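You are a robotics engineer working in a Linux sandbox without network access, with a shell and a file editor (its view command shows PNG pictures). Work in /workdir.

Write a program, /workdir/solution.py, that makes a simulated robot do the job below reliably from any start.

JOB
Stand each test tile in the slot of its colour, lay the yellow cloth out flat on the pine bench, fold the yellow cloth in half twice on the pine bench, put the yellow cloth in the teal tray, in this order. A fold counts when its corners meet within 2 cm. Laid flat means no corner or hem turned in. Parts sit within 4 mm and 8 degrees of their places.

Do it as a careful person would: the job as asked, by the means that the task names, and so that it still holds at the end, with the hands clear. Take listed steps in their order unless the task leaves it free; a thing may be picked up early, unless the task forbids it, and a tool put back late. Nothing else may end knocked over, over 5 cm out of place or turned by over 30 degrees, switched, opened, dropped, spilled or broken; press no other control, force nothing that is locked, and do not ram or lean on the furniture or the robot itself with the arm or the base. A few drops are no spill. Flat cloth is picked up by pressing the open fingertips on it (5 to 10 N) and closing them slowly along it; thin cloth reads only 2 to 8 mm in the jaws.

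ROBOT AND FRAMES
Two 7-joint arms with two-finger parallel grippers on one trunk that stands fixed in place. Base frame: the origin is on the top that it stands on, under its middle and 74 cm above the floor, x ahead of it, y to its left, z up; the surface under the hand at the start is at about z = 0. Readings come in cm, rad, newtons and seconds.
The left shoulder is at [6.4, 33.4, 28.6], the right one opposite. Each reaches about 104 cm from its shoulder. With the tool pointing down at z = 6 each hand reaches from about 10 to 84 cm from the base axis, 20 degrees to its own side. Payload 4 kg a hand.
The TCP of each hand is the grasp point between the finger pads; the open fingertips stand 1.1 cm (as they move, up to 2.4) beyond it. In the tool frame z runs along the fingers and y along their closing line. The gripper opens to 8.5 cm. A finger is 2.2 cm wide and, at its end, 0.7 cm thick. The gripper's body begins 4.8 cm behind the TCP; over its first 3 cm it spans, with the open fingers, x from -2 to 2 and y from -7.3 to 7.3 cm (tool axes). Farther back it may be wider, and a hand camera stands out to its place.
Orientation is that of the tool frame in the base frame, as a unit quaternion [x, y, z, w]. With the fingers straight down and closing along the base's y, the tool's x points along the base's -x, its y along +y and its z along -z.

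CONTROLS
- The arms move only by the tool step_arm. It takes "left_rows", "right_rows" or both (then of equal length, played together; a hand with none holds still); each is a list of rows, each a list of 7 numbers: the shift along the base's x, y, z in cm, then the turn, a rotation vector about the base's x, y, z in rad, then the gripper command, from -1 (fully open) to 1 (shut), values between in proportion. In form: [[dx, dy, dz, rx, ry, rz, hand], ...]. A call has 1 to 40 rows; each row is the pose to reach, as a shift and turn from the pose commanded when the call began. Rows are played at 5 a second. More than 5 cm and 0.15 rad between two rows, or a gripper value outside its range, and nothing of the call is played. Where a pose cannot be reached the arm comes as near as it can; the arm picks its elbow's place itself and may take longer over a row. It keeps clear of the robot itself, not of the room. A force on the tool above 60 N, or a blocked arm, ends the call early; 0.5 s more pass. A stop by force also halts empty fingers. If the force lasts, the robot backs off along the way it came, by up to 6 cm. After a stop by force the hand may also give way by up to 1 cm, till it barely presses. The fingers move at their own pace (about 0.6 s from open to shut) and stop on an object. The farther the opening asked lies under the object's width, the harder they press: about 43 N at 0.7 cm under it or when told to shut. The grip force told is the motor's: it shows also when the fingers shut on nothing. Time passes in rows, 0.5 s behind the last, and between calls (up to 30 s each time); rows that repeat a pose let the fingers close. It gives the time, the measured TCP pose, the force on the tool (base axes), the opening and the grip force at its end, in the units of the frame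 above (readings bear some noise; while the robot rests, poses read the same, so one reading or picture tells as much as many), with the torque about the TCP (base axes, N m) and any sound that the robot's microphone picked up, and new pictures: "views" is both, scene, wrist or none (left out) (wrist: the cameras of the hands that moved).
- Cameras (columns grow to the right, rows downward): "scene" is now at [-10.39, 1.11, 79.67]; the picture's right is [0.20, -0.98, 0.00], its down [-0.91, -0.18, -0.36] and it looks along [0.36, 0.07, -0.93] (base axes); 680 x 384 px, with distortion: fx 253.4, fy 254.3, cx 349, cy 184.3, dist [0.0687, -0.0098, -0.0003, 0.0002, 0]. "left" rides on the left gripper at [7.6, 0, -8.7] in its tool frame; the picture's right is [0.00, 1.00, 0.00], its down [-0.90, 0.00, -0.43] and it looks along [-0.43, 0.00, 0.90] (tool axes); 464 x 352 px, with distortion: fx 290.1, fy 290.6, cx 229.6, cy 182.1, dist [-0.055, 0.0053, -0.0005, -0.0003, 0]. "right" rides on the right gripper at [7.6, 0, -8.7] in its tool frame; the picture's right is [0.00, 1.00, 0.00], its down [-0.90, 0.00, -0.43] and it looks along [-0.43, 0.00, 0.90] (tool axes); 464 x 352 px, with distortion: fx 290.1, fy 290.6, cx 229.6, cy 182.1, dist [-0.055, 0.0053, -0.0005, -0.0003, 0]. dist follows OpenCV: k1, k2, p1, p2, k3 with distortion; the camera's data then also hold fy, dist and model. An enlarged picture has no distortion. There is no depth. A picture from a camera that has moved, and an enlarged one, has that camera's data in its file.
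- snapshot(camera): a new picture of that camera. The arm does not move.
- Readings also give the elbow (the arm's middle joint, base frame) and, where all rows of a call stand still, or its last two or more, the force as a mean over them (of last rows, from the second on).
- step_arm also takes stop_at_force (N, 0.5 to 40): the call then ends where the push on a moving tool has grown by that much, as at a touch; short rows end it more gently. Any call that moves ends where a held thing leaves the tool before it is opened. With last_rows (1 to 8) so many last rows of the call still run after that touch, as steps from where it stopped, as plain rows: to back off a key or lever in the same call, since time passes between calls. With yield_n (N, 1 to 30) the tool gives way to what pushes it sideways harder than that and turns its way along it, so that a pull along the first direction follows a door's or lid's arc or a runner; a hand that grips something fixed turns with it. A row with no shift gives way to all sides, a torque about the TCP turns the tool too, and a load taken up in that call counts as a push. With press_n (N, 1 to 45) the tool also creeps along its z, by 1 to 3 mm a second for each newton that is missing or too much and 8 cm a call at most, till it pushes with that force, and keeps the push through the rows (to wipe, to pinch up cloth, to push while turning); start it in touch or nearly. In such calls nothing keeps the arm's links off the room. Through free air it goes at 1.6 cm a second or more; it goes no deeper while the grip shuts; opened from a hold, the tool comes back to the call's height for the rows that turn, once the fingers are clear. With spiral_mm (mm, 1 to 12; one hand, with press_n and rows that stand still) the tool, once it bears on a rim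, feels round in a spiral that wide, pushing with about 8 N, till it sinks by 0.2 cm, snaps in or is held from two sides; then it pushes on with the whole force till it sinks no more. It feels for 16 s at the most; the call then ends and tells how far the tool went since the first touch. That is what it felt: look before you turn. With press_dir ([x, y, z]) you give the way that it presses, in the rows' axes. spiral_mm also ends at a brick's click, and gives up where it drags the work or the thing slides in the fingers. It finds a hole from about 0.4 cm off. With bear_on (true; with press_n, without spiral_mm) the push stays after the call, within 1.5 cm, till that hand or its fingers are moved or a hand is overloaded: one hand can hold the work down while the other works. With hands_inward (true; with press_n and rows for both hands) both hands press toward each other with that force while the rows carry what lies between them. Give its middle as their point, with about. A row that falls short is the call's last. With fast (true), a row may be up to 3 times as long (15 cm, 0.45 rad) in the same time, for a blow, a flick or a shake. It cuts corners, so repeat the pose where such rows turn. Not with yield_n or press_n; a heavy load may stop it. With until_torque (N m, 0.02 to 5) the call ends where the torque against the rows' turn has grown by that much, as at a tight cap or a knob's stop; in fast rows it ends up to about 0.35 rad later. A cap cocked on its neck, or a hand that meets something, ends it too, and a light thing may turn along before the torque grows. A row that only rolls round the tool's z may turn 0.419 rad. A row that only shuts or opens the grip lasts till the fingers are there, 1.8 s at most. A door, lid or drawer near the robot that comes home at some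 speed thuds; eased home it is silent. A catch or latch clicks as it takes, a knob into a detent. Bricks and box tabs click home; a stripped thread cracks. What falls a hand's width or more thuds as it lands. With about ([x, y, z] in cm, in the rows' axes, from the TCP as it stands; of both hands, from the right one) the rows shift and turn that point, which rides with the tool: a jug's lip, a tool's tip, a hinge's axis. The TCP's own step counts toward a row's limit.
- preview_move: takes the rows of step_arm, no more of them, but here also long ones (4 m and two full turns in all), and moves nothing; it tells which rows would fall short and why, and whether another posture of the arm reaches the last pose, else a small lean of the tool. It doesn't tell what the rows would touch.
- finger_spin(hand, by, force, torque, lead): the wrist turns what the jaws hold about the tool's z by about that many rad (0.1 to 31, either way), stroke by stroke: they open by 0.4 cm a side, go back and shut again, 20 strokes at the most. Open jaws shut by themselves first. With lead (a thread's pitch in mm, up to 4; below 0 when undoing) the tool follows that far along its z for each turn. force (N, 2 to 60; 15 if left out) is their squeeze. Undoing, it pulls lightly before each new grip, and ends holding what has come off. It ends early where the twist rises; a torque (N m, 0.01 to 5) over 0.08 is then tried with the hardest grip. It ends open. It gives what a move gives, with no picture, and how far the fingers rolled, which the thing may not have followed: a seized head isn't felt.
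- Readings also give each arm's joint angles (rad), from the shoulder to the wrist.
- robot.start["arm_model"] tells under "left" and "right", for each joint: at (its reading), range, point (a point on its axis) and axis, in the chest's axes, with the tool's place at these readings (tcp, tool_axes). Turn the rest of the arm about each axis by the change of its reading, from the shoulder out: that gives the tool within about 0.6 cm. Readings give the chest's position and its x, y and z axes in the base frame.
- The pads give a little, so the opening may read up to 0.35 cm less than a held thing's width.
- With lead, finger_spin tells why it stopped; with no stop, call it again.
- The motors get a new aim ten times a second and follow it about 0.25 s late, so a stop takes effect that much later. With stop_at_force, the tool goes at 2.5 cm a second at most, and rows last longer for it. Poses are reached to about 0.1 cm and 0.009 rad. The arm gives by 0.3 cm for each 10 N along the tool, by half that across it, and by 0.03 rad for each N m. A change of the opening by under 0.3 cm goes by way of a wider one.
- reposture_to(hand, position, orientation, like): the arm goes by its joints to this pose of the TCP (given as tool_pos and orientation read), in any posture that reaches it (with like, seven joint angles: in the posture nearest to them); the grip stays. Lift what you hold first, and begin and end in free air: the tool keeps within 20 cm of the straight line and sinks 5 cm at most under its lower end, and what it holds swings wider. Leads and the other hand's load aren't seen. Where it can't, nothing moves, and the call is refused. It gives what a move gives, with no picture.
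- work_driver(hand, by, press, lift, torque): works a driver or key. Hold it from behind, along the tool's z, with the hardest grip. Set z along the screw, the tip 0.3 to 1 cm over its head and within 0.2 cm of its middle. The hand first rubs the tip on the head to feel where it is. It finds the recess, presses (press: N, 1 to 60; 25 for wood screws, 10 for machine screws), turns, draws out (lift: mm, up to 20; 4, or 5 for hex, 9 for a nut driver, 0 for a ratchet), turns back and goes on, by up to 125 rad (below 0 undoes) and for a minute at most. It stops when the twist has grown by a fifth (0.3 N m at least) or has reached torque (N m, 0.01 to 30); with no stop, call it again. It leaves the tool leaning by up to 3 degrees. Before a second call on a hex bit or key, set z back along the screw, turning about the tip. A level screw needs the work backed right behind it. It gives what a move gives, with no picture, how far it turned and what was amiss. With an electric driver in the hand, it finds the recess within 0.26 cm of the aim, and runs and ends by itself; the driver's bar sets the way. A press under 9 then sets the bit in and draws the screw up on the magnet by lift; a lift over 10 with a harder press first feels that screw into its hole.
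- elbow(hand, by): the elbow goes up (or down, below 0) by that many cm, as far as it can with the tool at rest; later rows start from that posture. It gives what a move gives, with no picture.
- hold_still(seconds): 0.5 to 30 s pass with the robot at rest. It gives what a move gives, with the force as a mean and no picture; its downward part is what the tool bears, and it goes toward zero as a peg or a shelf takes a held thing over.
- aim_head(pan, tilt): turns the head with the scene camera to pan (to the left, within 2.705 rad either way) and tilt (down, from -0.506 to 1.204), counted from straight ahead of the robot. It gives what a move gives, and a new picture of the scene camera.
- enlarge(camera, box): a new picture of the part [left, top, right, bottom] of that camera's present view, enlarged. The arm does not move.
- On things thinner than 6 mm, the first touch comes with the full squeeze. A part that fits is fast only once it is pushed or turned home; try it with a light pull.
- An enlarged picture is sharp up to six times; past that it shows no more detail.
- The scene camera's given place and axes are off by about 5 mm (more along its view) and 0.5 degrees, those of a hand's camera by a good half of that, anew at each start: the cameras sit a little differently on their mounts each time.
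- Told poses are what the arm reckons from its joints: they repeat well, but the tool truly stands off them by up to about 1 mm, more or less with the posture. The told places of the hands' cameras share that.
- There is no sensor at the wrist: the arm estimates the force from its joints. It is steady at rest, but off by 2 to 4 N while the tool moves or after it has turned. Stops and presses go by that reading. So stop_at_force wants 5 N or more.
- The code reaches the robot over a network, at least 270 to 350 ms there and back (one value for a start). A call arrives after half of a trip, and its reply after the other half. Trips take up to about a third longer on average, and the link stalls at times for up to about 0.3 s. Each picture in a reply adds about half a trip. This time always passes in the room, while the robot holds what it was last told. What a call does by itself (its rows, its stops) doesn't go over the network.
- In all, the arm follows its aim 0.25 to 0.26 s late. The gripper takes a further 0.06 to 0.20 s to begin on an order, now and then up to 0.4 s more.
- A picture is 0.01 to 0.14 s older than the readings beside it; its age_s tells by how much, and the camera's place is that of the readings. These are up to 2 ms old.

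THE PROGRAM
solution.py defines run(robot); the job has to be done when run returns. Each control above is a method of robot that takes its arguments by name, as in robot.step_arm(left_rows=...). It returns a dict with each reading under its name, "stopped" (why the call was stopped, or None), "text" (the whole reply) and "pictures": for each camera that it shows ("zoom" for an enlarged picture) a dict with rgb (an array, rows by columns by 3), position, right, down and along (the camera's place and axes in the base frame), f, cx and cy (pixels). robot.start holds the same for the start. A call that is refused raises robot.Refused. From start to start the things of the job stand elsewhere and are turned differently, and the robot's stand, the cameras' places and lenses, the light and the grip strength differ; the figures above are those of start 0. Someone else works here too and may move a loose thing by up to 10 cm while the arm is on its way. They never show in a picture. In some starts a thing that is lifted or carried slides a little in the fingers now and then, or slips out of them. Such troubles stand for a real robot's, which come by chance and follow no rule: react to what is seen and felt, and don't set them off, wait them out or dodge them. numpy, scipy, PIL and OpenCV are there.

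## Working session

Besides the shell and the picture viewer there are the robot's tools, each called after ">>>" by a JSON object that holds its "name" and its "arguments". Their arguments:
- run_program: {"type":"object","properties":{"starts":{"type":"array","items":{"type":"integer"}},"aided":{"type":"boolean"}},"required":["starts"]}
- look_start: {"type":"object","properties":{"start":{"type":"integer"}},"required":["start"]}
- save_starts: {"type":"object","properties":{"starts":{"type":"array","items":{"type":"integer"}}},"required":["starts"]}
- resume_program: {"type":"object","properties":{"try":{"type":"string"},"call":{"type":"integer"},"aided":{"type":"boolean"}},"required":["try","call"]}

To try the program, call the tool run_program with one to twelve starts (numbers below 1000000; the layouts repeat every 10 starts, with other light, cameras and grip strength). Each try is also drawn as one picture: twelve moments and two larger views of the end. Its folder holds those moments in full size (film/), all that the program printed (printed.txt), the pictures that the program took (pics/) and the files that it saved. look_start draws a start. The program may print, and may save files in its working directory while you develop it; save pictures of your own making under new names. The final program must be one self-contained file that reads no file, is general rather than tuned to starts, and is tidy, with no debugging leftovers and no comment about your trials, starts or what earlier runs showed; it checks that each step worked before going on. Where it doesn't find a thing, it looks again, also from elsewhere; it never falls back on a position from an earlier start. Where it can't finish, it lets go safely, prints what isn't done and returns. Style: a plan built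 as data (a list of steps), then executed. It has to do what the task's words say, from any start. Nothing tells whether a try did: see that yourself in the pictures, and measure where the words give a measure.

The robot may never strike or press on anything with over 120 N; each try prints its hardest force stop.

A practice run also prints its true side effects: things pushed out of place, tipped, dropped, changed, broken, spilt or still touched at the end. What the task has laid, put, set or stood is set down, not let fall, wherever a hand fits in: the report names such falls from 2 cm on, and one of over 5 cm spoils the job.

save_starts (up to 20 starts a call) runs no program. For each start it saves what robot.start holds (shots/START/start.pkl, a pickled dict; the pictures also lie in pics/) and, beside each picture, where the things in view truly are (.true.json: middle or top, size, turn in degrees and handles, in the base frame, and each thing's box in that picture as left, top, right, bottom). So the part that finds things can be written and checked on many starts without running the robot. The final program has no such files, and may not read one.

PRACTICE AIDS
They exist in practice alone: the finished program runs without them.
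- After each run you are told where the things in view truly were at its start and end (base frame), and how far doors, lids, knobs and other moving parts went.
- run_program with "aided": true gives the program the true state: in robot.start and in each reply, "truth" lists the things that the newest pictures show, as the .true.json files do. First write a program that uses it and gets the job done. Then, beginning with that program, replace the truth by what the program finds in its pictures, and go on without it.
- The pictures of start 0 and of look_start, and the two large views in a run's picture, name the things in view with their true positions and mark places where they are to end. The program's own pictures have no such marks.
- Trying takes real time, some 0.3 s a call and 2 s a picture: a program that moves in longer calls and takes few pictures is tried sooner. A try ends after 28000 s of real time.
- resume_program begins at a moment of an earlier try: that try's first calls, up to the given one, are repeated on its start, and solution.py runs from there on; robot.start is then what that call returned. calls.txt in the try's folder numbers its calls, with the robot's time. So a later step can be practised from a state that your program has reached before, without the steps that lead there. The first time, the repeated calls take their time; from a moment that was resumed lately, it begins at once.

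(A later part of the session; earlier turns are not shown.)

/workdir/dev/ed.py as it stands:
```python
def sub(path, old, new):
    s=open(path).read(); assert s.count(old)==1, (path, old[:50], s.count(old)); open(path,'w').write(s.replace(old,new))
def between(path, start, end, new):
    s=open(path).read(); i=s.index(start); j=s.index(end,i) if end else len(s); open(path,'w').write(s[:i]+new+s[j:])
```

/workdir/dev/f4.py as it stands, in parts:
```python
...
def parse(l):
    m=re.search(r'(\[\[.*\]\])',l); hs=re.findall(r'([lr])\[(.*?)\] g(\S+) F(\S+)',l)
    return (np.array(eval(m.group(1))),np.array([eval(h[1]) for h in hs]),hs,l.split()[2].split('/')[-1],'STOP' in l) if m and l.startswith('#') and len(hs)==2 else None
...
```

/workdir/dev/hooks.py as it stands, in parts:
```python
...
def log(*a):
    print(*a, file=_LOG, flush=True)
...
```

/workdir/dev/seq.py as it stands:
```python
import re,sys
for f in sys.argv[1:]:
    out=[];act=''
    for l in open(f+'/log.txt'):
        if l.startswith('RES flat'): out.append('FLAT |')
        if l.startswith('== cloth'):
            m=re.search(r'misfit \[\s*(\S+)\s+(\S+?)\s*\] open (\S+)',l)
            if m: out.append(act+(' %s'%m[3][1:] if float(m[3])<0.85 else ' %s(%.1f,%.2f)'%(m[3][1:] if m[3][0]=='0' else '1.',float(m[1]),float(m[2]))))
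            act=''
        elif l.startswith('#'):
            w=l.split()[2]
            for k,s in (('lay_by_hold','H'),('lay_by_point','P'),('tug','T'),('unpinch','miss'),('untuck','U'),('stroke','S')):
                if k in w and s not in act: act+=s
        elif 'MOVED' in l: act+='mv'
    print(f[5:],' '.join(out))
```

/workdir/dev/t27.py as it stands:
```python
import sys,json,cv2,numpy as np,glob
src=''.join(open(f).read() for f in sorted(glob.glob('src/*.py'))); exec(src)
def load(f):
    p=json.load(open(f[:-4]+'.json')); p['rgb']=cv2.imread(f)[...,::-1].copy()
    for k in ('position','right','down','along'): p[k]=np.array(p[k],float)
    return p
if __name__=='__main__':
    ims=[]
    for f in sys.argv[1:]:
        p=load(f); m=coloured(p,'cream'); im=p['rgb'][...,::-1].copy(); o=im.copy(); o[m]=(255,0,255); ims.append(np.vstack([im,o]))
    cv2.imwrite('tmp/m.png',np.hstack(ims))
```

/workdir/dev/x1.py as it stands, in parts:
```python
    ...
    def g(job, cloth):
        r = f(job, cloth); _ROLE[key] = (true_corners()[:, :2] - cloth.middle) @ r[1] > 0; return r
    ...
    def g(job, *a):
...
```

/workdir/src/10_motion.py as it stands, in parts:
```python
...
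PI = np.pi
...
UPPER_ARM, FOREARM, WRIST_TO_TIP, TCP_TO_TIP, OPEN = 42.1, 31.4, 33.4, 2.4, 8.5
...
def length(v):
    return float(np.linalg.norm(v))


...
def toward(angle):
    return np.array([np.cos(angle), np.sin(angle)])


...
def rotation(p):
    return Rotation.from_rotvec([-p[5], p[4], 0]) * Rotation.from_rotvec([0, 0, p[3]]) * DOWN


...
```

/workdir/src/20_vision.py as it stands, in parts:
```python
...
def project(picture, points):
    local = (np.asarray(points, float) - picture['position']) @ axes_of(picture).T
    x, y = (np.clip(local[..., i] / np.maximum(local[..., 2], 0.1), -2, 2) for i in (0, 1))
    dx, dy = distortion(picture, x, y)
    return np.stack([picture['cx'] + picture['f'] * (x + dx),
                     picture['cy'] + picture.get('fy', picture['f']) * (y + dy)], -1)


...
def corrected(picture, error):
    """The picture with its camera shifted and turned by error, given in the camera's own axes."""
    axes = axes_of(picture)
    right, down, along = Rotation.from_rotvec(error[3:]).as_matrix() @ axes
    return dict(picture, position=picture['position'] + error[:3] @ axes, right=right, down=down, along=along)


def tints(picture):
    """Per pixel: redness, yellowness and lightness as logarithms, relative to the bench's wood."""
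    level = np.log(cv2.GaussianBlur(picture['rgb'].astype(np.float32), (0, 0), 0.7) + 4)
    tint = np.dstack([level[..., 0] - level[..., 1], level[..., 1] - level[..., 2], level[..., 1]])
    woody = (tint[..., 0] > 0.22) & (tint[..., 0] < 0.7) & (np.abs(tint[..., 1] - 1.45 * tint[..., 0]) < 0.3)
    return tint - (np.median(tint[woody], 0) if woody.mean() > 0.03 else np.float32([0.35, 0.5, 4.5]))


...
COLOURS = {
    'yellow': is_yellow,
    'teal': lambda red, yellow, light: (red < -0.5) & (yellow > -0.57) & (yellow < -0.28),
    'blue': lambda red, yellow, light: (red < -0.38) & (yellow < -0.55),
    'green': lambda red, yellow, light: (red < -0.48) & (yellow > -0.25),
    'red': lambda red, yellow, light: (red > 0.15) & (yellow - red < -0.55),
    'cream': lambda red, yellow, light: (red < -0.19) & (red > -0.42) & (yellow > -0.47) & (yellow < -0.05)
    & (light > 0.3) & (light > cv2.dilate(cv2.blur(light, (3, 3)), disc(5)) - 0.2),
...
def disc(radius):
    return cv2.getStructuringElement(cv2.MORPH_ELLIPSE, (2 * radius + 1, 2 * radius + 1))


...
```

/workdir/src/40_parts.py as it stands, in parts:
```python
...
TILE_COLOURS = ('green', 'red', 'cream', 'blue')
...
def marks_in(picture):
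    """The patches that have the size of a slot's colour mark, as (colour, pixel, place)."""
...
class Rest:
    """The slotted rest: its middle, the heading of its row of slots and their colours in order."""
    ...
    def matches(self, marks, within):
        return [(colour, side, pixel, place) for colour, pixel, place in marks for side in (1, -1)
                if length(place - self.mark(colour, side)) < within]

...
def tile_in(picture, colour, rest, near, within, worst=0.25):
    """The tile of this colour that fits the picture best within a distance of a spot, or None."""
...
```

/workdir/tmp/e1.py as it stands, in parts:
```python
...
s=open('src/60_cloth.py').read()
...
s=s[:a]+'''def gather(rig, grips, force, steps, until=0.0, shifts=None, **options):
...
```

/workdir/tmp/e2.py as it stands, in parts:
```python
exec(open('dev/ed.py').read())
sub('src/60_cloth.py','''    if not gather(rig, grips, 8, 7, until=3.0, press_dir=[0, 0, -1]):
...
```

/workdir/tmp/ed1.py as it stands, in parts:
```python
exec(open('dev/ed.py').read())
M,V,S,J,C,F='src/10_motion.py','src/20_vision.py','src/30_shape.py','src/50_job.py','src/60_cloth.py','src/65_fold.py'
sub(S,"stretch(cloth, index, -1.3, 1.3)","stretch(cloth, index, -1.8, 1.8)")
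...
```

View /workdir/tmp/m.png

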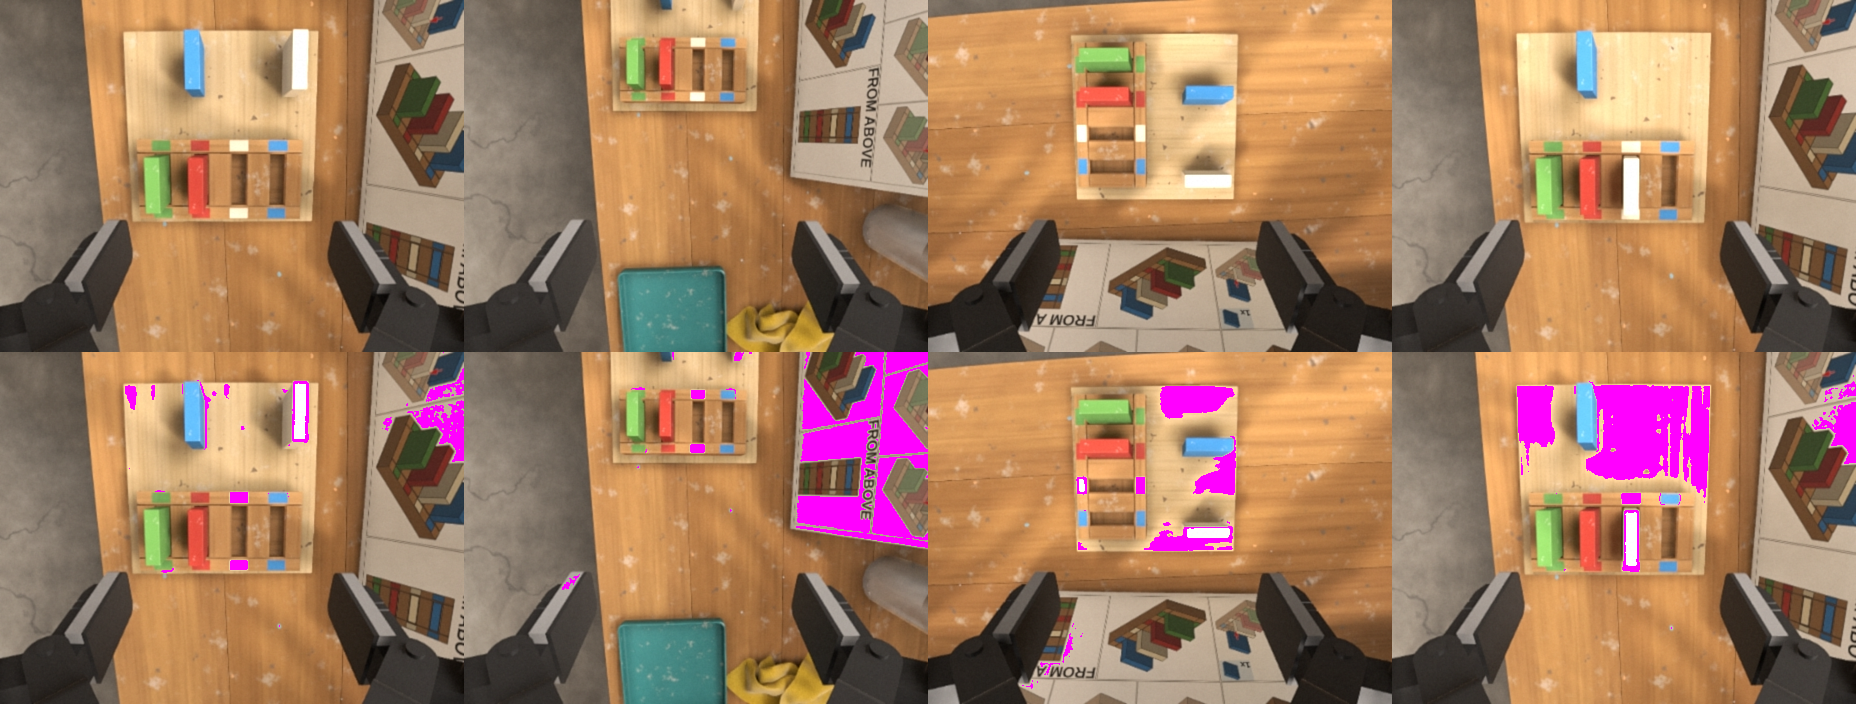

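```bash
cd /workdir; cat > dev/t28.py <<'E'
# cream detection on all tile-phase pictures: collect (picture, true cream place)
import re,sys,os,pickle
exec(open('dev/t27.py').read().split("if __name__")[0])
def cases():
    out=[]
    for d in sorted(glob.glob('runs/0*_start*')):
        if not os.path.exists(d+'/log.txt'): continue
        L=open(d+'/log.txt').read().split('\n')
        if not any("tile_in ('cream'" in l for l in L): continue
        pics={}
        for f in sorted(glob.glob(d+'/pics/*_right.json')):
            pics[f]=np.array(json.load(open(f))['position'])
        err=np.zeros(6); order=None; used=''; P=None
        for l in L:
            m=re.search(r'camera_error (\[.*\])',l)
            if m: err=np.array(eval(m.group(1)))
            m=re.search(r'^#\d+ \S+ \S+ .*?r(\[[^\]]*\]) g(\S+)',l)
            if m: P=np.r_[eval(m.group(1)),float(m.group(2))]
            m=re.search(r"rest_in .*(\[\[[-\d., ]*\], [-\d.]*\])\)",l)
            if m: R=eval(m.group(1))
            m=re.search(r"tile_in (\('cream'.*\)) \(",l)
            if m and P is not None:
                try: r=eval(m.group(1))
                except Exception: continue
                cam=P[:3]+rotation(P).apply([7.6,0,-8.7-TCP_TO_TIP])
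                c=[f for f in pics if f>=used and length(pics[f]-cam)<0.06]
                if c and r[2][0]: used=c[0]; out.append((c[0][:-5]+'.png',err,P[6],R,r[2]))
    return out
if __name__=='__main__':
    C=cases(); pickle.dump(C,open('tmp/cream.pkl','wb')); print(len(C)); seen=set()
    for f,err,gap,R,T in C:
        d=f.split('/')[1]
        if d in seen or T[2]: continue
        seen.add(d); p=corrected(load(f),err); t=tints(p); c=np.array(T[0])
        u,v=project(p,c+[0,0,3]).round().astype(int); a=np.radians(R[1]); b=np.r_[np.array(R[0][:2])-toward(a)*8,0.9]; x,y=project(p,b).round().astype(int)
        try: print(d,p['rgb'][v-2:v+3,u-2:u+3].mean((0,1)).round(),t[v,u].round(2),'board',p['rgb'][y-2:y+3,x-2:x+3].mean((0,1)).round(),t[y,x].round(2))
        except Exception: pass
E
python3 dev/t28.py | cut -c1-150 | tail -48
```

```text
41
017_start0 [183. 174. 151.] [-0.26 -0.32  0.68] board [125. 106.  77.] [-0.15 -0.15  0.19]
017_start1 [215. 203. 178.] [-0.27 -0.31  0.67] board [163. 137. 101.] [-0.16 -0.15  0.3 ]
017_start10 [196. 182. 153.] [-0.27 -0.31  0.72] board [130. 106.  75.] [-0.15 -0.15  0.2 ]
017_start5 [249. 240. 211.] [-0.28 -0.32  0.72] board [184. 157. 116.] [-0.16 -0.14  0.3 ]
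036_start13 [178. 150. 110.] [-0.17 -0.15  0.3 ] board [182. 153. 112.] [-0.17 -0.14  0.29]
036_start20 [157. 138. 111.] [-0.27 -0.29  0.66] board [125.  95.  65.] [-0.14 -0.11  0.29]
036_start21 [189. 168. 142.] [-0.26 -0.28  0.69] board [147. 117.  83.] [-0.15 -0.11  0.34]
039_start39 [223. 201. 167.] [-0.29 -0.33  0.93] board [170. 136.  93.] [-0.17 -0.15  0.54]
039_start46 [198. 180. 153.] [-0.27 -0.32  0.79] board [148. 121.  84.] [-0.16 -0.13  0.4 ]
045_start73 [228. 198. 157.] [-0.26 -0.29  0.67] board [156. 119.  80.] [-0.14 -0.13  0.18]
045_start75 [198. 184. 157.] [-0.27 -0.33  0.7 ] board [149. 124.  88.] [-0.17 -0.16  0.32]
045_start76 [254. 255. 255.] [-0.34 -0.49  0.65] board [242. 199. 144.] [-0.15 -0.17  0.39]
045_start78 [179. 173. 147.] [-0.27 -0.3   0.63] board [165. 145. 105.] [-0.17 -0.15  0.46]
045_start79 [127. 103.  72.] [-0.16 -0.12  0.22] board [135. 108.  75.] [-0.15 -0.13  0.28]
045_start80 [235. 224. 195.] [-0.27 -0.33  0.64] board [177. 149. 106.] [-0.15 -0.13  0.24]
045_start82 [198. 193. 166.] [-0.27 -0.31  0.71] board [138. 120.  86.] [-0.15 -0.14  0.23]
```

```bash
cd /workdir; sed -i 's/length(pics\[f\]-cam)<0.06\]/length(pics[f]-cam)<0.2]; c=sorted(c[:3],key=lambda f:length(pics[f]-cam))/' dev/t28.py; python3 dev/t28.py | head -1; cat > dev/t29.py <<'E'
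import pickle
from multiprocessing import Pool
exec(open('dev/t27.py').read().split("if __name__")[0])
C=pickle.load(open('tmp/cream.pkl','rb'))
old=COLOURS['cream']
def mk(ymax,rmax):
    return lambda red, yellow, light: ((red < rmax) & (red > -0.45) & (yellow > -0.6) & (yellow < ymax) & (light > 0.3) & (light > cv2.dilate(cv2.blur(light, (3, 3)), disc(5)) - 0.2))
RULES={'old':old,'a':mk(-0.2,-0.19),'b':mk(-0.17,-0.19),'c':mk(-0.23,-0.19)}
def one(c):
    f,err,gap,R,T=c; p=load(f); p['gap']=gap; p=corrected(p,err); out=[]
    rest=Rest(R[0][:2],np.radians(R[1])+PI/2,TILE_COLOURS)
    for k,r in RULES.items():
        COLOURS['cream']=r; near=p['position'][2]<30
        t=tile_in(p,'cream',rest,np.array(T[0][:2]) if near else rest.middle,6 if near else 32)
        m=sum(m[0]=='cream' for m in rest.matches(marks_in(p),0.5))
        out.append((-1 if t is None else length(t.middle-T[0][:2]), m, t and t.misfit))
    return f,T[2],near,out
if __name__=='__main__':
    res=Pool(8).map(one,C)
    for i,k in enumerate(RULES):
        for near in (0,1):
            e=np.array([r[3][i][0] for r in res if r[2]==near and r[1]<5]); print(k,'near' if near else 'far',len(e),'none',(e<0).sum(),'>0.5',(e>0.5).sum(),'med %.2f p90 %.2f'%(np.median(e[e>=0]),np.percentile(e[e>=0],90)),'marks',sum(r[3][i][1] for r in res if r[2]==near))
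    for r in res:
        if r[1]<5 and not all(0<=o[0]<0.45 for o in r[3]): print(r[0][5:],r[2],[round(o[0],2) for o in r[3]])
E
nproc; time python3 dev/t29.py
```

```text
95
2
old far 58 none 4 >0.5 7 med 0.14 p90 12.03 marks 98
old near 27 none 9 >0.5 0 med 0.07 p90 0.15 marks 33
a far 58 none 4 >0.5 6 med 0.14 p90 10.23 marks 96
a near 27 none 9 >0.5 0 med 0.07 p90 0.15 marks 33
b far 58 none 4 >0.5 6 med 0.14 p90 10.23 marks 96
b near 27 none 9 >0.5 0 med 0.07 p90 0.15 marks 33
c far 58 none 4 >0.5 6 med 0.14 p90 10.23 marks 96
c near 27 none 9 >0.5 0 med 0.07 p90 0.15 marks 33
036_start13/pics/044_right.png False [14.78, 14.78, 14.78, 14.78]
036_start20/pics/044_right.png False [14.58, 14.58, 14.58, 14.58]
039_start39/pics/043_right.png True [-1, -1, -1, -1]
039_start39/pics/046_right.png True [-1, -1, -1, -1]
039_start39/pics/049_right.png True [-1, -1, -1, -1]
039_start39/pics/058_right.png True [-1, -1, -1, -1]
039_start39/pics/067_right.png True [-1, -1, -1, -1]
039_start39/pics/067_right.png True [-1, -1, -1, -1]
039_start39/pics/067_right.png True [-1, -1, -1, -1]
039_start39/pics/067_right.png True [-1, -1, -1, -1]
039_start39/pics/067_right.png True [-1, -1, -1, -1]
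045_start74/pics/044_right.png False [14.68, 14.68, 14.68, 14.68]
045_start75/pics/044_right.png False [14.62, 14.62, 14.62, 14.62]
045_start76/pics/032_right.png False [-1, 0.09, 0.09, 0.09]
045_start76/pics/116_right.png False [6.1, 14.47, 14.47, 14.47]
045_start76/pics/139_right.png False [15.27, -1, -1, -1]
045_start76/pics/141_right.png False [-1, -1, -1, -1]
045_start76/pics/141_right.png False [-1, -1, -1, -1]
045_start76/pics/141_right.png False [-1, -1, -1, -1]
045_start78/pics/044_right.png False [14.81, 14.81, 14.81, 14.81]
real	0m53.121s
user	1m43.686s
sys	0m0.528s
```

```bash
cd /workdir; python3 - <<'E'
exec(open('dev/ed.py').read())
sub('src/20_vision.py', "(red < -0.19) & (red > -0.42) & (yellow > -0.47) & (yellow < -0.05)", "(red < -0.19) & (red > -0.45) & (yellow > -0.6) & (yellow < -0.2)")
E
python3 dev/t27.py runs/045_start76/pics/{085,087,088,114}_right.png; python3 - <<'E'
exec(open('dev/t27.py').read().split("if __name__")[0])
err=np.array([-0.1392, 0.5978, -0.1859, -0.0047, -0.002, 0.0025]); rest=Rest([42.1,-60.8],np.radians(177.6),TILE_COLOURS)
for n in '014 085 087 088 091 093 103 105 114 116 118 119 126 127'.split():
    p=load('runs/045_start76/pics/%s_right.png'%n); p['gap']=8.5; p=corrected(p,err); t=tile_in(p,'cream',rest,rest.middle,32)
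    print(n,p['position'].round(),t and (t.middle.round(2),t.top,round(t.misfit,2)), len(rest.matches(marks_in(p),0.5)))
E
```

```text
014 [ 49. -68.  24.] None 5
085 [ 41. -66.  38.] (array([ 32.97, -73.43]), 6.9, 0.05) 6
087 [ 41. -50.  50.] None 6
088 [ 38. -67.  44.] None 6
091 [ 43. -68.  44.] None 6
093 [ 41. -65.  50.] (array([ 32.82, -73.51]), 6.9, 0.07) 5
103 [ 41. -65.  38.] (array([ 39.43, -43.35]), 6.9, 0.09) 6
105 [ 46. -46.  23.] (array([ 39.13, -42.65]), 6.0, 0.08) 2
114 [ 41. -65.  38.] (array([ 39.99, -60.54]), 8.1, 0.04) 5
116 [ 41. -50.  50.] (array([ 39.98, -60.83]), 8.1, 0.05) 5
118 [ 41. -65.  38.] (array([ 40.01, -60.47]), 8.1, 0.04) 5
119 [ 40. -67.  25.] (array([ 40.02, -60.62]), 8.1, 0.03) 5
126 [ 41. -66.  38.] (array([ 42.48, -73.41]), 6.9, 0.14) 5
127 [ 41. -49.  50.] None 5
```

```bash
cd /workdir; for k in 73 77 81; do echo "-- $k"; grep -v 'blue shorts\|POST' runs/045_start$k/log.txt | grep -B3 -A1 'lower_tile' | grep -v 'rest_unm\|^--' | cut -c1-125 | head -42 | grep 'lower_tile\|moved' | head -24; grep -m3 'rest_in' runs/045_start$k/log.txt | tail -1; done; grep -B6 -A4 '60 N\|60\.0\|force on the tool went\|too hard' runs/045_start77/log.txt | grep -v shorts | cut -c1-260 | head -30
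```

```text
-- 73
      moved green test tile [49.2, -61.2, 11.6] -> [49.1, -61.1, 7.3] 88.0 0
      moved green test tile [49.1, -61.1, 7.3] -> [49.1, -61.2, 6.5] 88.0 0
#12 34.2 seat_tile/lower_tile r[49.12, -61.13, 6.94, 1.53, 0.0, 0.0] g1.58 F-3  STOP stopped in row 4 (right hand): the force
      moved green test tile [49.1, -61.2, 6.5] -> [38.9, -73.8, 5.1] 88.0 0
      moved green test tile [38.9, -73.8, 5.1] -> [38.9, -73.8, 3.9] 88.0 0
#14 39.3 seat_tile/lower_tile r[38.86, -73.74, 4.36, 1.53, -0.01, -0.0] g1.58 F5  
      moved green test tile [49.1, -61.1, 11.7] -> [49.1, -61.1, 7.4] 88.0 0
      moved green test tile [49.1, -61.1, 7.4] -> [49.1, -61.1, 5.1] 88.0 0
#23 60.3 seat_tile/lower_tile r[49.1, -61.05, 5.5, 1.53, 0.0, 0.0] g1.58 F3  
      moved red test tile [44.5, -60.8, 11.6] -> [44.6, -60.9, 7.4] 89.0 1
      moved red test tile [44.6, -60.9, 7.4] -> [44.5, -60.9, 5.1] 89.0 0
#32 80.3 seat_tile/lower_tile r[44.53, -60.93, 5.53, 1.54, 0.0, -0.0] g1.58 F4  
      moved cream test tile [40.0, -60.9, 11.6] -> [39.9, -60.9, 7.3] 88.0 0
      moved cream test tile [39.9, -60.9, 7.3] -> [39.9, -60.9, 5.1] 88.0 0
#41 100.5 seat_tile/lower_tile r[39.94, -60.73, 5.54, 1.54, 0.0, 0.0] g1.58 F5  
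      moved blue test tile [35.3, -60.6, 11.6] -> [35.3, -60.7, 7.4] 88.0 0
      moved blue test tile [35.3, -60.7, 7.4] -> [35.3, -60.7, 5.1] 88.0 0
#50 121.7 seat_tile/lower_tile r[35.34, -60.67, 5.55, 1.54, 0.0, 0.0] g1.58 F1  STOP stopped in row 5 (right hand): the force
   > rest_in (([41.91, -60.72], -1.9, 8), [[42.1, -60.9, 2.3], 88.0]) (0.1s)
-- 77
      moved green test tile [46.7, -63.1, 11.7] -> [46.6, -63.1, 6.8] 96.0 0
      moved green test tile [46.6, -63.1, 6.8] -> [46.7, -63.2, 5.1] 96.0 0
#19 49.1 seat_tile/lower_tile r[46.71, -63.13, 6.07, 1.67, 0.0, 0.0] g1.61 F1  STOP stopped in row 6 (right hand): the force 
      moved green test tile [46.7, -63.2, 5.1] -> [38.2, -77.1, 4.5] 95.0 0
      moved green test tile [38.2, -77.1, 4.5] -> [38.2, -77.1, 3.9] 95.0 0
#21 54.4 seat_tile/lower_tile r[38.22, -77.09, 4.85, 1.66, -0.0, 0.0] g1.61 F0  STOP stopped in row 3 (right hand): the force
      moved green test tile [46.7, -63.0, 11.7] -> [46.6, -63.1, 7.3] 96.0 1
      moved green test tile [46.6, -63.1, 7.3] -> [46.6, -63.1, 5.1] 96.0 0
#30 74.1 seat_tile/lower_tile r[46.63, -63.07, 5.5, 1.67, -0.0, 0.0] g1.61 F2  
      moved red test tile [42.1, -63.6, 11.7] -> [42.0, -63.5, 7.3] 96.0 0
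      moved red test tile [42.0, -63.5, 7.3] -> [42.1, -63.5, 5.1] 96.0 0
#39 94.7 seat_tile/lower_tile r[42.14, -63.51, 5.51, 1.68, 0.0, -0.0] g1.61 F3  
      moved cream test tile [37.5, -64.1, 11.7] -> [37.6, -64.0, 7.3] 96.0 1
      moved cream test tile [37.6, -64.0, 7.3] -> [37.6, -64.1, 5.1] 96.0 0
#48 114.7 seat_tile/lower_tile r[37.58, -63.99, 5.52, 1.67, -0.0, 0.0] g1.61 F1  
      moved blue test tile [32.9, -64.5, 11.2] -> [33.0, -64.6, 6.9] 96.0 0
      moved blue test tile [33.0, -64.6, 6.9] -> [32.9, -64.5, 5.1] 96.0 0
#64 151.4 seat_tile/lower_tile r[32.92, -64.5, 6.01, 1.68, -0.0, 0.0] g1.61 F0  STOP stopped in row 5 (right hand): the force
      moved blue test tile [32.9, -64.5, 5.1] -> [43.7, -76.1, 4.5] 94.0 0
      moved blue test tile [43.7, -76.1, 4.5] -> [43.7, -76.1, 3.9] 94.0 0
#66 156.8 seat_tile/lower_tile r[43.73, -76.09, 4.83, 1.64, -0.0, 0.0] g1.61 F-0  STOP stopped in row 3 (right hand): the for
      moved blue test tile [32.8, -64.4, 11.7] -> [32.9, -64.5, 7.3] 96.0 0
      moved blue test tile [32.9, -64.5, 7.3] -> [33.0, -64.5, 5.1] 96.0 0
#75 177.0 seat_tile/lower_tile r[32.99, -64.46, 5.51, 1.67, 0.0, 0.0] g1.61 F1  
   > rest_in (([39.97, -64.03], 5.8, 8), [[39.8, -63.8, 2.3], 96.0]) (0.1s)
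-- 81
      moved green test tile [44.4, -77.8, 11.6] -> [44.5, -77.9, 7.3] 85.0 0
      moved green test tile [44.5, -77.9, 7.3] -> [44.5, -77.8, 5.1] 85.0 0
#12 33.9 seat_tile/lower_tile r[44.53, -77.92, 5.5, 1.48, 0.0, 0.01] g1.59 F2  STOP stopped in row 5 (right hand): the force 
      moved red test tile [39.8, -77.4, 11.7] -> [39.8, -77.4, 7.4] 85.0 0
      moved red test tile [39.8, -77.4, 7.4] -> [39.8, -77.4, 5.1] 85.0 0
#21 54.1 seat_tile/lower_tile r[39.91, -77.56, 5.52, 1.48, -0.0, -0.01] g1.59 F1  STOP stopped in row 5 (right hand): the for
      moved cream test tile [35.3, -77.0, 11.7] -> [35.2, -77.0, 7.4] 85.0 0
      moved cream test tile [35.2, -77.0, 7.4] -> [35.2, -77.0, 5.1] 85.0 0
#30 73.5 seat_tile/lower_tile r[35.29, -77.03, 5.5, 1.48, 0.0, 0.0] g1.59 F3  
      moved blue test tile [30.6, -76.4, 11.5] -> [30.6, -76.6, 7.3] 85.0 0
      moved blue test tile [30.6, -76.6, 7.3] -> [30.6, -76.5, 5.1] 85.0 0
#39 95.3 seat_tile/lower_tile r[30.65, -76.7, 6.01, 1.48, -0.0, -0.0] g1.59 F0  STOP stopped in row 6 (right hand): the force
      moved blue test tile [30.6, -76.5, 5.1] -> [39.1, -90.5, 4.2] 84.0 1
      moved blue test tile [39.1, -90.5, 4.2] -> [39.1, -90.5, 3.9] 84.0 0
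#41 100.5 seat_tile/lower_tile r[39.14, -90.63, 5.18, 1.47, -0.0, 0.0] g1.59 F-0  STOP stopped in row 3 (right hand): the for
      moved blue test tile [30.6, -76.6, 11.6] -> [30.6, -76.6, 7.3] 85.0 0
      moved blue test tile [30.6, -76.6, 7.3] -> [30.6, -76.6, 5.1] 85.0 0
#50 120.3 seat_tile/lower_tile r[30.71, -76.66, 5.52, 1.48, 0.0, -0.0] g1.59 F1  STOP stopped in row 5 (right hand): the forc
   > rest_in (([37.57, -76.96], -5.6, 8), [[37.5, -77.3, 2.3], 85.0]) (0.1s)
#17 45.5 place_tile/seat_tile r[46.75, -62.99, 12.14, 1.67, -0.0, -0.0] g1.61 F-2  
   > rest_unmoved True (0.0s)
      moved green test tile [46.7, -63.1, 11.7] -> [46.6, -63.1, 6.8] 96.0 0
#18 47.1 place_tile/seat_tile r[46.63, -63.06, 7.8, 1.67, 0.0, -0.0] g1.61 F-2  
      moved green test tile [46.6, -63.1, 6.8] -> [46.7, -63.2, 5.1] 96.0 0
#19 49.1 seat_tile/lower_tile r[46.71, -63.13, 6.07, 1.67, 0.0, 0.0] g1.61 F1  STOP stopped in row 6 (right hand): the force on the tool changed by as much as was asked; the commanded pose now lies on the row's line, as far along as the tool got
      POST right [-0.5, 0.7, 0.2, 1.6, -0.2, 0.8, -0.7] [30.0, -47.0, 60.0]
      moved green test tile [46.7, -63.2, 5.1] -> [38.2, -77.1, 4.5] 95.0 0
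#20 52.8 place_tile/seat_tile r[38.21, -77.06, 5.45, 1.66, -0.0, -0.0] g1.61 F-1  
      moved green test tile [38.2, -77.1, 4.5] -> [38.2, -77.1, 3.9] 95.0 0
#21 54.4 seat_tile/lower_tile r[38.22, -77.09, 4.85, 1.66, -0.0, 0.0] g1.61 F0  STOP stopped in row 3 (right hand): the force on the tool changed by as much as was asked; the commanded pose now lies on the row's line, as far along as the tool got
--
#120 316.9 find/look l[42.93, 18.34, 21.92, 1.6, 0.0, -0.0] g3.96 F1 r[34.03, -19.87, 41.09, 4.71, -0.0, -0.29] g8.52 F0 [[32.8, -14.2, 1.2], [20.1, -15.4, 0.1], [28.9, -29.1, 1.4], [22.6, -24.2, 0.3]] 
== cloth 5 t 316.9 [ 24.4 -24.2] [19.2 19.5] misfit [3.78 0.77] open 0.38 sides [12.8, 16.3, 8.1, 14.3] diag 15.4 9.2 z [1.2, 0.1, 1.4, 0.3]
   > preview 121 right hand would fall short: row 10, 11 (row 10: joint 6, 7 at its end (1 is at the shoulder); short by 3.3 cm and 0.052 rad; another posture of the arm reaches the last pose)
   > preview 122 every row is in reach
#123 324.4 hover/unwind  
      REPO [0.3, 0.1, -0.3, 2.0, 0.0, 1.1, -0.4] [9.0, -33.0, 71.0] [0.6, 0.3, 0.0, 1.6, 0.0, 1.3, -0.4] [30.4, -16.8, 22.0, 3.3, 0.0, 0.0, 8.5]
#124 327.6 take/hover l[21.95, -9.86, 18.13, 1.76, 0.05, 0.14] g3.96 F1 r[27.8, -24.8, 21.82, 3.39, 0.04, 0.08] g8.52 F-1  STOP stopped in row 12 (right hand): the force on the tool passed its limit at 60 N (the readings are from after the stop) (hand on the o
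      POST left [1.4, 0.4, 0.4, 1.8, -0.3, 0.9, 0.5] [9.0, 18.0, 68.0]
      POST right [0.2, -0.0, -0.2, 2.1, 0.1, 1.1, -0.2] [5.0, -34.0, 71.0]
#125 331.5 find/look l[43.13, 12.08, 22.05, 1.75, -0.0, -0.01] g4.01 F2 r[29.7, -18.51, 41.13, 2.35, -0.19, 0.22] g8.47 F-1 [[32.8, -14.2, 1.2], [20.1, -15.4, 0.1], [28.9, -29.1, 1.4], [22.6, -24.2, 0.3]] 
== cloth 6 t 331.5 [ 24.4 -24.3] [19.2 19.5] misfit [3.51 0.78] open 0.38 sides [12.8, 16.3, 8.1, 14.3] diag 15.4 9.2 z [1.2, 0.1, 1.4, 0.3]
--
#167 451.5 find/look l[43.04, 17.17, 22.03, 3.15, -0.0, -0.0] g4.01 F-0 r[28.04, -14.77, 41.13, 3.15, -0.3, 0.0] g8.52 F-1 [[17.0, -1.8, 0.1], [18.2, -27.2, 0.1], [43.6, -29.5, 0.1], [42.4, -4.2, 1.4]] 
      POST right [0.3, -0.2, -0.4, 1.7, 0.1, 1.5, -0.8] [-4.0, -37.0, 69.0]
== cloth 10 t 451.5 [ 30.4 -15.9] [27.6 27.4] misfit [1.36 0.15] open 0.95 sides [25.4, 25.5, 25.4, 25.5] diag 38.4 33.4 z [0.1, 0.1, 0.1, 1.4]
#168 454.6 hover/unwind  
      REPO [-0.0, 0.2, -0.2, 1.8, 0.0, 1.1, -0.2] [15.0, -34.0, 70.0] [0.1, 0.3, 0.0, 1.6, 0.0, 1.3, -0.1] [42.6, -28.5, 22.0, 3.1, 0.0, -0.0, 8.5]
#169 457.8 tug/hover l[42.57, -5.06, 8.21, 3.14, -0.0, -0.01] g0.00 F-1 r[42.53, -28.26, 8.21, 3.14, -0.0, -0.0] g0.00 F-0  
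```

```bash
cd /workdir; grep -n '#124 ' runs/045_start77/log.txt | cut -c200-500; grep -i -A3 '^124\b\|^ *124[ :.]' runs/045_start77/calls.txt | cut -c1-400 | head; grep -h 'passed its limit' runs/04[0-5]*/log.txt runs/03[89]*/log.txt | cut -c1-330; python3 dev/seq.py runs/045_start77 runs/045_start79 runs/045_start78 runs/045_start74 2>&1 | cut -c1-700
```

```text
mit at 60 N (the readings are from after the stop) (hand on the other arm); the commanded pose is now the measured one
124 327.6 s step_arm
125 331.5 s step_arm
126 332.4 s preview_move
127 332.7 s preview_move
#124 327.6 take/hover l[21.95, -9.86, 18.13, 1.76, 0.05, 0.14] g3.96 F1 r[27.8, -24.8, 21.82, 3.39, 0.04, 0.08] g8.52 F-1  STOP stopped in row 12 (right hand): the force on the tool passed its limit at 60 N (the readings are from after the stop) (hand on the other arm); the commanded pose is now the measured one
045_start77  .28 P .49 P .32  .32 P .38  .38 H .52 H .72 H .84 T .95(1.4,0.15) T .98(1.3,0.13) S .99(1.3,0.16) T .99(1.4,0.13) U .97(2.5,0.14) T .96(1.9,0.13) S .97(1.1,0.20) U .97(1.3,0.20) T .98(1.1,0.15) S .98(1.1,0.15) T .97(1.1,0.15) U .98(2.0,0.12) T .98(1.1,0.11) T .98(1.0,0.10) H .89(2.6,0.22) T .98(2.2,0.08) T .97(2.0,0.11) S .97(1.8,0.11) T .98(1.7,0.12) U .96(3.7,0.28) T .95(2.7,0.11) S .95(1.3,0.14) U .96(2.5,0.15) T .97(1.4,0.12) S .98(0.7,0.10) FLAT |  .98(0.6,0.10)
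045_start79  .28 P .35  .35 H .81 T .88(2.5,0.36) T .92(1.5,0.27) S .92(1.5,0.27) T .94(1.4,0.24) U .92(1.6,0.35) T .98(0.9,0.15) FLAT |  .98(0.9,0.13)  .51  .51 miss .51 miss .52  .27  .27 P .29 miss .27 P .33 H .39 H .76 T .82 T .83 S .84 H .86(3.9,0.31) T .95(3.0,0.44) T .95(3.1,0.27) S .96(3.5,0.20) T .97(3.5,0.21) U .96(2.5,0.24) T .98(1.9,0.16) S .96(2.2,0.15) U .96(2.1,0.14) T .98(1.9,0.13) FLAT | FLAT |
045_start78  .28 P .34  .34 H .58 H .89(1.5,0.33) T .96(0.7,0.15) T 1.(0.5,0.08) FLAT |  1.(0.6,0.07)  .52  .52 miss .51  .28  .28  .28  .28  .28 miss .27 P .58  .58 H .61 H .73 H .79 T .85(1.6,0.25) T .87(1.4,0.29) S .86(1.1,0.35) T .88(0.8,0.40) U .90(0.9,0.68) T .99(1.4,0.08) S .99(1.6,0.10) U .96(2.2,0.12) T .97(0.8,0.08) FLAT |  .97(0.8,0.09)  .51  .51 miss .51
045_start74  .28 P .38  .38  .38 P .39 H .42 P .28 miss .30 P .32 H .45 H .88(1.8,0.31) T .93(0.8,0.18) T .97(1.1,0.23) S .97(1.1,0.23) T .95(0.8,0.21) U .90(1.5,0.22) T .95(1.0,0.29) S .94(1.2,0.31) U .91(2.1,0.40) T .93(1.0,0.29) T .97(0.9,0.09) FLAT |  .97(0.9,0.11)  .52  .52  .25  .25  .25  .26
```

```bash
cd /workdir; cat > dev/t30.py <<'E'
import re,sys,glob,collections
T=collections.Counter(); N=collections.Counter(); tot=0
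for f in glob.glob('runs/%s_*/log.txt'%sys.argv[1]):
    last=0
    for l in open(f):
        m=re.match(r'#\d+ (\S+) (\S+)',l)
        if m: t=float(m.group(1)); T[m.group(2)]+=t-last; N[m.group(2)]+=1; last=t
    tot+=last
for k,v in T.most_common(24): print('%-30s %5.1f%% n %4d each %.1f'%(k,100*v/tot,N[k],v/N[k]))
E
python3 dev/t30.py 045; grep -v 'blue shorts\|POST' runs/045_start75/log.txt | grep -A7 -m1 'pinch_layers/gather' | cut -c1-150
```

```text
find/look                       13.4% n  355 each 3.6
hover/unwind                     8.9% n  190 each 4.4
pinch/gather                     7.7% n  204 each 3.6
take/hover                       6.0% n  140 each 4.0
lay_by_hold/carry                5.6% n  135 each 3.9
smooth/tug                       5.5% n  207 each 2.5
place_tile/pick_tile             5.4% n  238 each 2.1
take/unpinch                     4.0% n   71 each 5.3
place_tile/seat_tile             3.5% n  119 each 2.8
take/pinch_layers                3.3% n   88 each 3.5
survey_tile/look                 2.9% n   93 each 3.0
tug/hover                        2.8% n   69 each 3.9
lay_by_point/carry               2.6% n   56 each 4.3
lay_by_crease/carry              2.5% n   48 each 4.9
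pinch_layers/gather              2.3% n   68 each 3.2
pinch/raise_ridge                2.3% n  104 each 2.0
lay_by_hold/set_down             2.0% n  100 each 1.9
find_rest/look                   2.0% n   48 each 3.9
smooth/stroke                    1.5% n   48 each 2.8
seat_tile/let_go                 1.4% n   58 each 2.3
seat_tile/lower_tile             1.2% n   61 each 1.9
lay_by_point/set_down            1.1% n   56 each 1.8
stroke/hover                     1.0% n   27 each 3.5
unpinch/let_go                   0.9% n   38 each 2.3
#147 431.4 pinch_layers/gather l[44.4, -5.38, 0.58, 4.01, 0.22, 0.27] g5.25 F-0 r[38.12, -12.94, 0.22, 0.87, 0.0, 0.0] g5.17 F1 [[47.2, -23.3, 0.5], [
#148 436.2 pinch_layers/gather l[44.54, -5.41, 0.41, 4.01, 0.23, 0.27] g2.48 F9 r[38.19, -12.91, 0.17, 0.87, -0.01, 0.0] g2.48 F10 [[46.0, -23.0, 0.4]
#149 437.6 take/pinch_layers l[44.48, -5.33, 0.58, 4.01, 0.22, 0.27] g2.44 F-0 r[38.07, -12.97, 0.51, 0.87, -0.01, 0.0] g2.44 F0 [[46.8, -23.0, 0.5], 
#150 453.7 take/pinch_layers l[44.46, -5.35, 0.89, 4.01, 0.22, 0.27] g0.23 F-0 r[38.08, -12.97, 0.51, 0.87, -0.01, 0.0] g0.21 F1 [[46.9, -22.3, 0.4], 
#151 455.7 pinch_layers/raise_ridge l[44.45, -5.33, 3.06, 4.01, 0.22, 0.27] g0.23 F-0 r[38.1, -12.98, 2.75, 0.87, -0.01, 0.0] g0.21 F-0 [[46.8, -22.0,
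#152 457.0 take/unpinch l[44.47, -5.36, 1.02, 4.01, 0.22, 0.27] g0.23 F1 r[38.02, -12.96, 0.61, 0.87, -0.01, 0.0] g0.21 F-1 [[46.9, -22.1, 0.4], [29.0
#153 466.6 take/unpinch l[44.26, -5.73, -0.11, 4.02, 0.22, 0.27] g6.28 F5 r[38.09, -12.93, -0.41, 0.87, -0.0, -0.0] g6.28 F7 [[46.5, -23.6, 0.4], [28.
#154 468.6 unpinch/let_go l[44.09, -5.68, 9.94, 4.02, 0.22, 0.27] g6.24 F0 r[38.08, -13.05, 10.01, 0.87, -0.0, -0.0] g6.24 F0  
```

```bash
cd /workdir; cat > dev/t31.py <<'E'
# fold 1: offset of the halves along the crease, flat / pinched / hanging / laid / released
import re,sys,glob,numpy as np
sys.path.insert(0,'dev'); from f4 import parse
np.set_printoptions(suppress=True,linewidth=200,precision=1)
rows=[]
for f in sorted(sum((glob.glob('runs/%s_*'%a) for a in sys.argv[1:]),[])):
    L=[l for l in open(f+'/log.txt').read().split('\n') if l.startswith('#') or l.startswith('RES')]
    for i,l in enumerate(L):
        if not l.startswith('RES fold1') or 'FAILED' in l or 'FAILED' in L[i-1]: continue
        seq=[parse(x) for x in L[i-9:i]]; names=[x.split()[2] for x in L[i-9:i]]
        g=[k for k,n in enumerate(names) if n.endswith('/gather')]
        if not g: continue
        out=[]; c,H=seq[g[0]][:2]; s=H[0,:2]-H[1,:2]; s/=np.linalg.norm(s); ax=np.array([s[1],-s[0]]); m=H[:,:2].mean(0)
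        top=(c[:,:2]-m)@ax<0; left=(c[:,:2]-m)@s>0
        for p,n in list(zip(seq,names))[g[0]:]:
            if not p or len(p[1])<2 or n.endswith('look'): continue
            c,H=p[:2]; s=H[0,:2]-H[1,:2]; s/=np.linalg.norm(s); v=c[:,:2]@s
            try: out.append([v[top&(left==k)][0]-v[~top&(left==k)][0] for k in (False,True)]+[v.mean()-H[:,:2].mean(0)@s])
            except IndexError: pass
        o=np.array(out); print(f[5:],' | '.join('%5.1f%5.1f'%tuple(r[:2]) for r in o),' swing',o[-3:,2]); rows.append([o[0,:2].mean(),o[-3,:2].mean(),o[-1,:2].mean(),o[-1,0]])
r=np.array(rows); print(r.mean(0).round(2).tolist(),r.std(0).round(2).tolist()); print(np.corrcoef(r.T).round(2).tolist())
E
python3 dev/t31.py 040 044 045
```

```text
044_start60   0.0 -0.0 |   0.2  0.2 |   0.0  0.2 |  -0.1  0.3 |  -0.1 -0.2 |  -0.1 -0.3  swing [-0.3 -0.2 -0.3]
044_start62   0.5  1.1 |   0.4  0.5 |   0.7  0.7 |  -0.0  0.6 |   0.3  0.8 |   0.4  0.8  swing [0.1 0.  0.1]
044_start63  -0.2  0.4 |   0.4  0.3 |   0.1  0.3 |   0.2 -0.4 |   0.1 -0.1 |   0.1 -0.1  swing [ 0.2 -0.  -0. ]
044_start64   1.7  1.3 |   1.8  1.2 |   1.7  1.0 |   1.5  1.3 |   1.3  0.7 |   1.3  0.7  swing [-0.1 -0.1 -0.2]
044_start65  -0.2 -0.3 |  -0.6 -0.4 |  -0.4 -0.4 |  -0.6 -0.5 |  -0.4 -0.6 |  -0.3 -0.7  swing [ 0.1 -0.  -0. ]
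044_start66  -0.3  0.1 |  -0.1 -0.3 |   0.2 -0.0 |  -0.4 -0.6 |  -0.0 -0.6 |   0.1 -0.5  swing [-0.1 -0.2 -0.1]
044_start67   0.6  0.5 |   0.6  0.7 |   0.6  0.7 |   0.5  0.7 |   0.6  0.4 |   0.6  0.3  swing [-0.1 -0.2 -0.2]
044_start69   1.3  0.4 |   1.5  0.4 |   1.4  0.3 |   1.1  0.5 |   1.6  0.2 |   1.6  0.2  swing [0.2 0.1 0. ]
044_start70   0.6  0.5 |   0.3 -0.2 |   0.5 -0.3 |  -0.0 -0.6 |   0.3 -0.6 |   0.3 -0.6  swing [-0.1 -0.1 -0. ]
045_start72   0.9  0.5 |   0.7 -0.1 |   1.0  0.1 |  -0.4 -0.3 |   0.6 -0.3 |   0.7 -0.3  swing [0.3 0.  0.1]
045_start72   0.6  1.1 |   0.8  1.1 |   1.2  1.2 |   0.5  1.2 |   0.9  1.0 |   0.9  0.9  swing [0.8 0.6 0.4]
045_start73   0.8  0.8 |   0.6  1.1 |   0.6  1.0 |   0.5  1.0 |   0.5  0.8 |   0.5  0.8  swing [-0.1 -0.2 -0.3]
045_start74   1.0 -0.6 |   1.0 -0.2 |   1.2  0.1 |   1.1  0.4 |   1.0 -0.2 |   1.0 -0.3  swing [ 0.1 -0.1 -0.1]
045_start75   0.7 -0.1 |   0.6  0.6 |   0.4  0.2 |   0.6  0.6 |   0.3  0.2 |   0.3  0.3  swing [-0.2 -0.2 -0.2]
045_start75  -0.3  0.4 |  -0.2 -0.1 |  -0.2  0.1 |  -0.4 -0.1 |  -0.3  0.2 |  -0.1  0.2  swing [-0.2 -0.3 -0.3]
045_start78   1.4  0.1 |   0.6  0.2 |   0.7 -0.0 |   0.2 -0.1 |   0.3 -0.3 |   0.4 -0.3  swing [-0.3 -0.2 -0.1]
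045_start78  -0.0  0.7 |  -0.1 -0.0 |   0.3  0.1 |  -0.3 -0.1 |   0.1  0.1 |   0.1  0.1  swing [0.  0.1 0.2]
045_start79  -0.3 -1.0 |  -0.5 -0.6 |  -0.8 -0.5 |  -0.1 -0.3 |  -0.3 -0.2 |  -0.4 -0.2  swing [0.2 0.1 0. ]
045_start80   1.5  1.4 |   1.4  0.7 |   1.6  0.7 |   0.6  0.3 |   1.0  0.6 |   1.1  0.6  swing [-0.  -0.2 -0.2]
045_start81   0.7  1.4 |   1.2  1.5 |   0.9  1.2 |   0.9  1.0 |   0.6  0.6 |   0.6  0.6  swing [-0.1  0.1  0.1]
045_start83  -0.6  0.0 |  -1.0 -0.5 |  -0.7 -0.0 |  -1.3 -0.1 |  -0.3 -0.1 |  -0.2 -0.1  swing [ 0.1 -0.1 -0. ]
045_start83   0.2 -0.3 |   0.7  0.1 |   0.3  0.1 |  -0.2  1.2 |  -0.4  1.3 |  -0.4  1.2  swing [-0.3  0.2  0.4]
[0.42, 0.23, 0.26, 0.38] [0.54, 0.56, 0.42, 0.55]
[[1.0, 0.66, 0.83, 0.82], [0.66, 1.0, 0.86, 0.69], [0.83, 0.86, 1.0, 0.81], [0.82, 0.69, 0.81, 1.0]]
```

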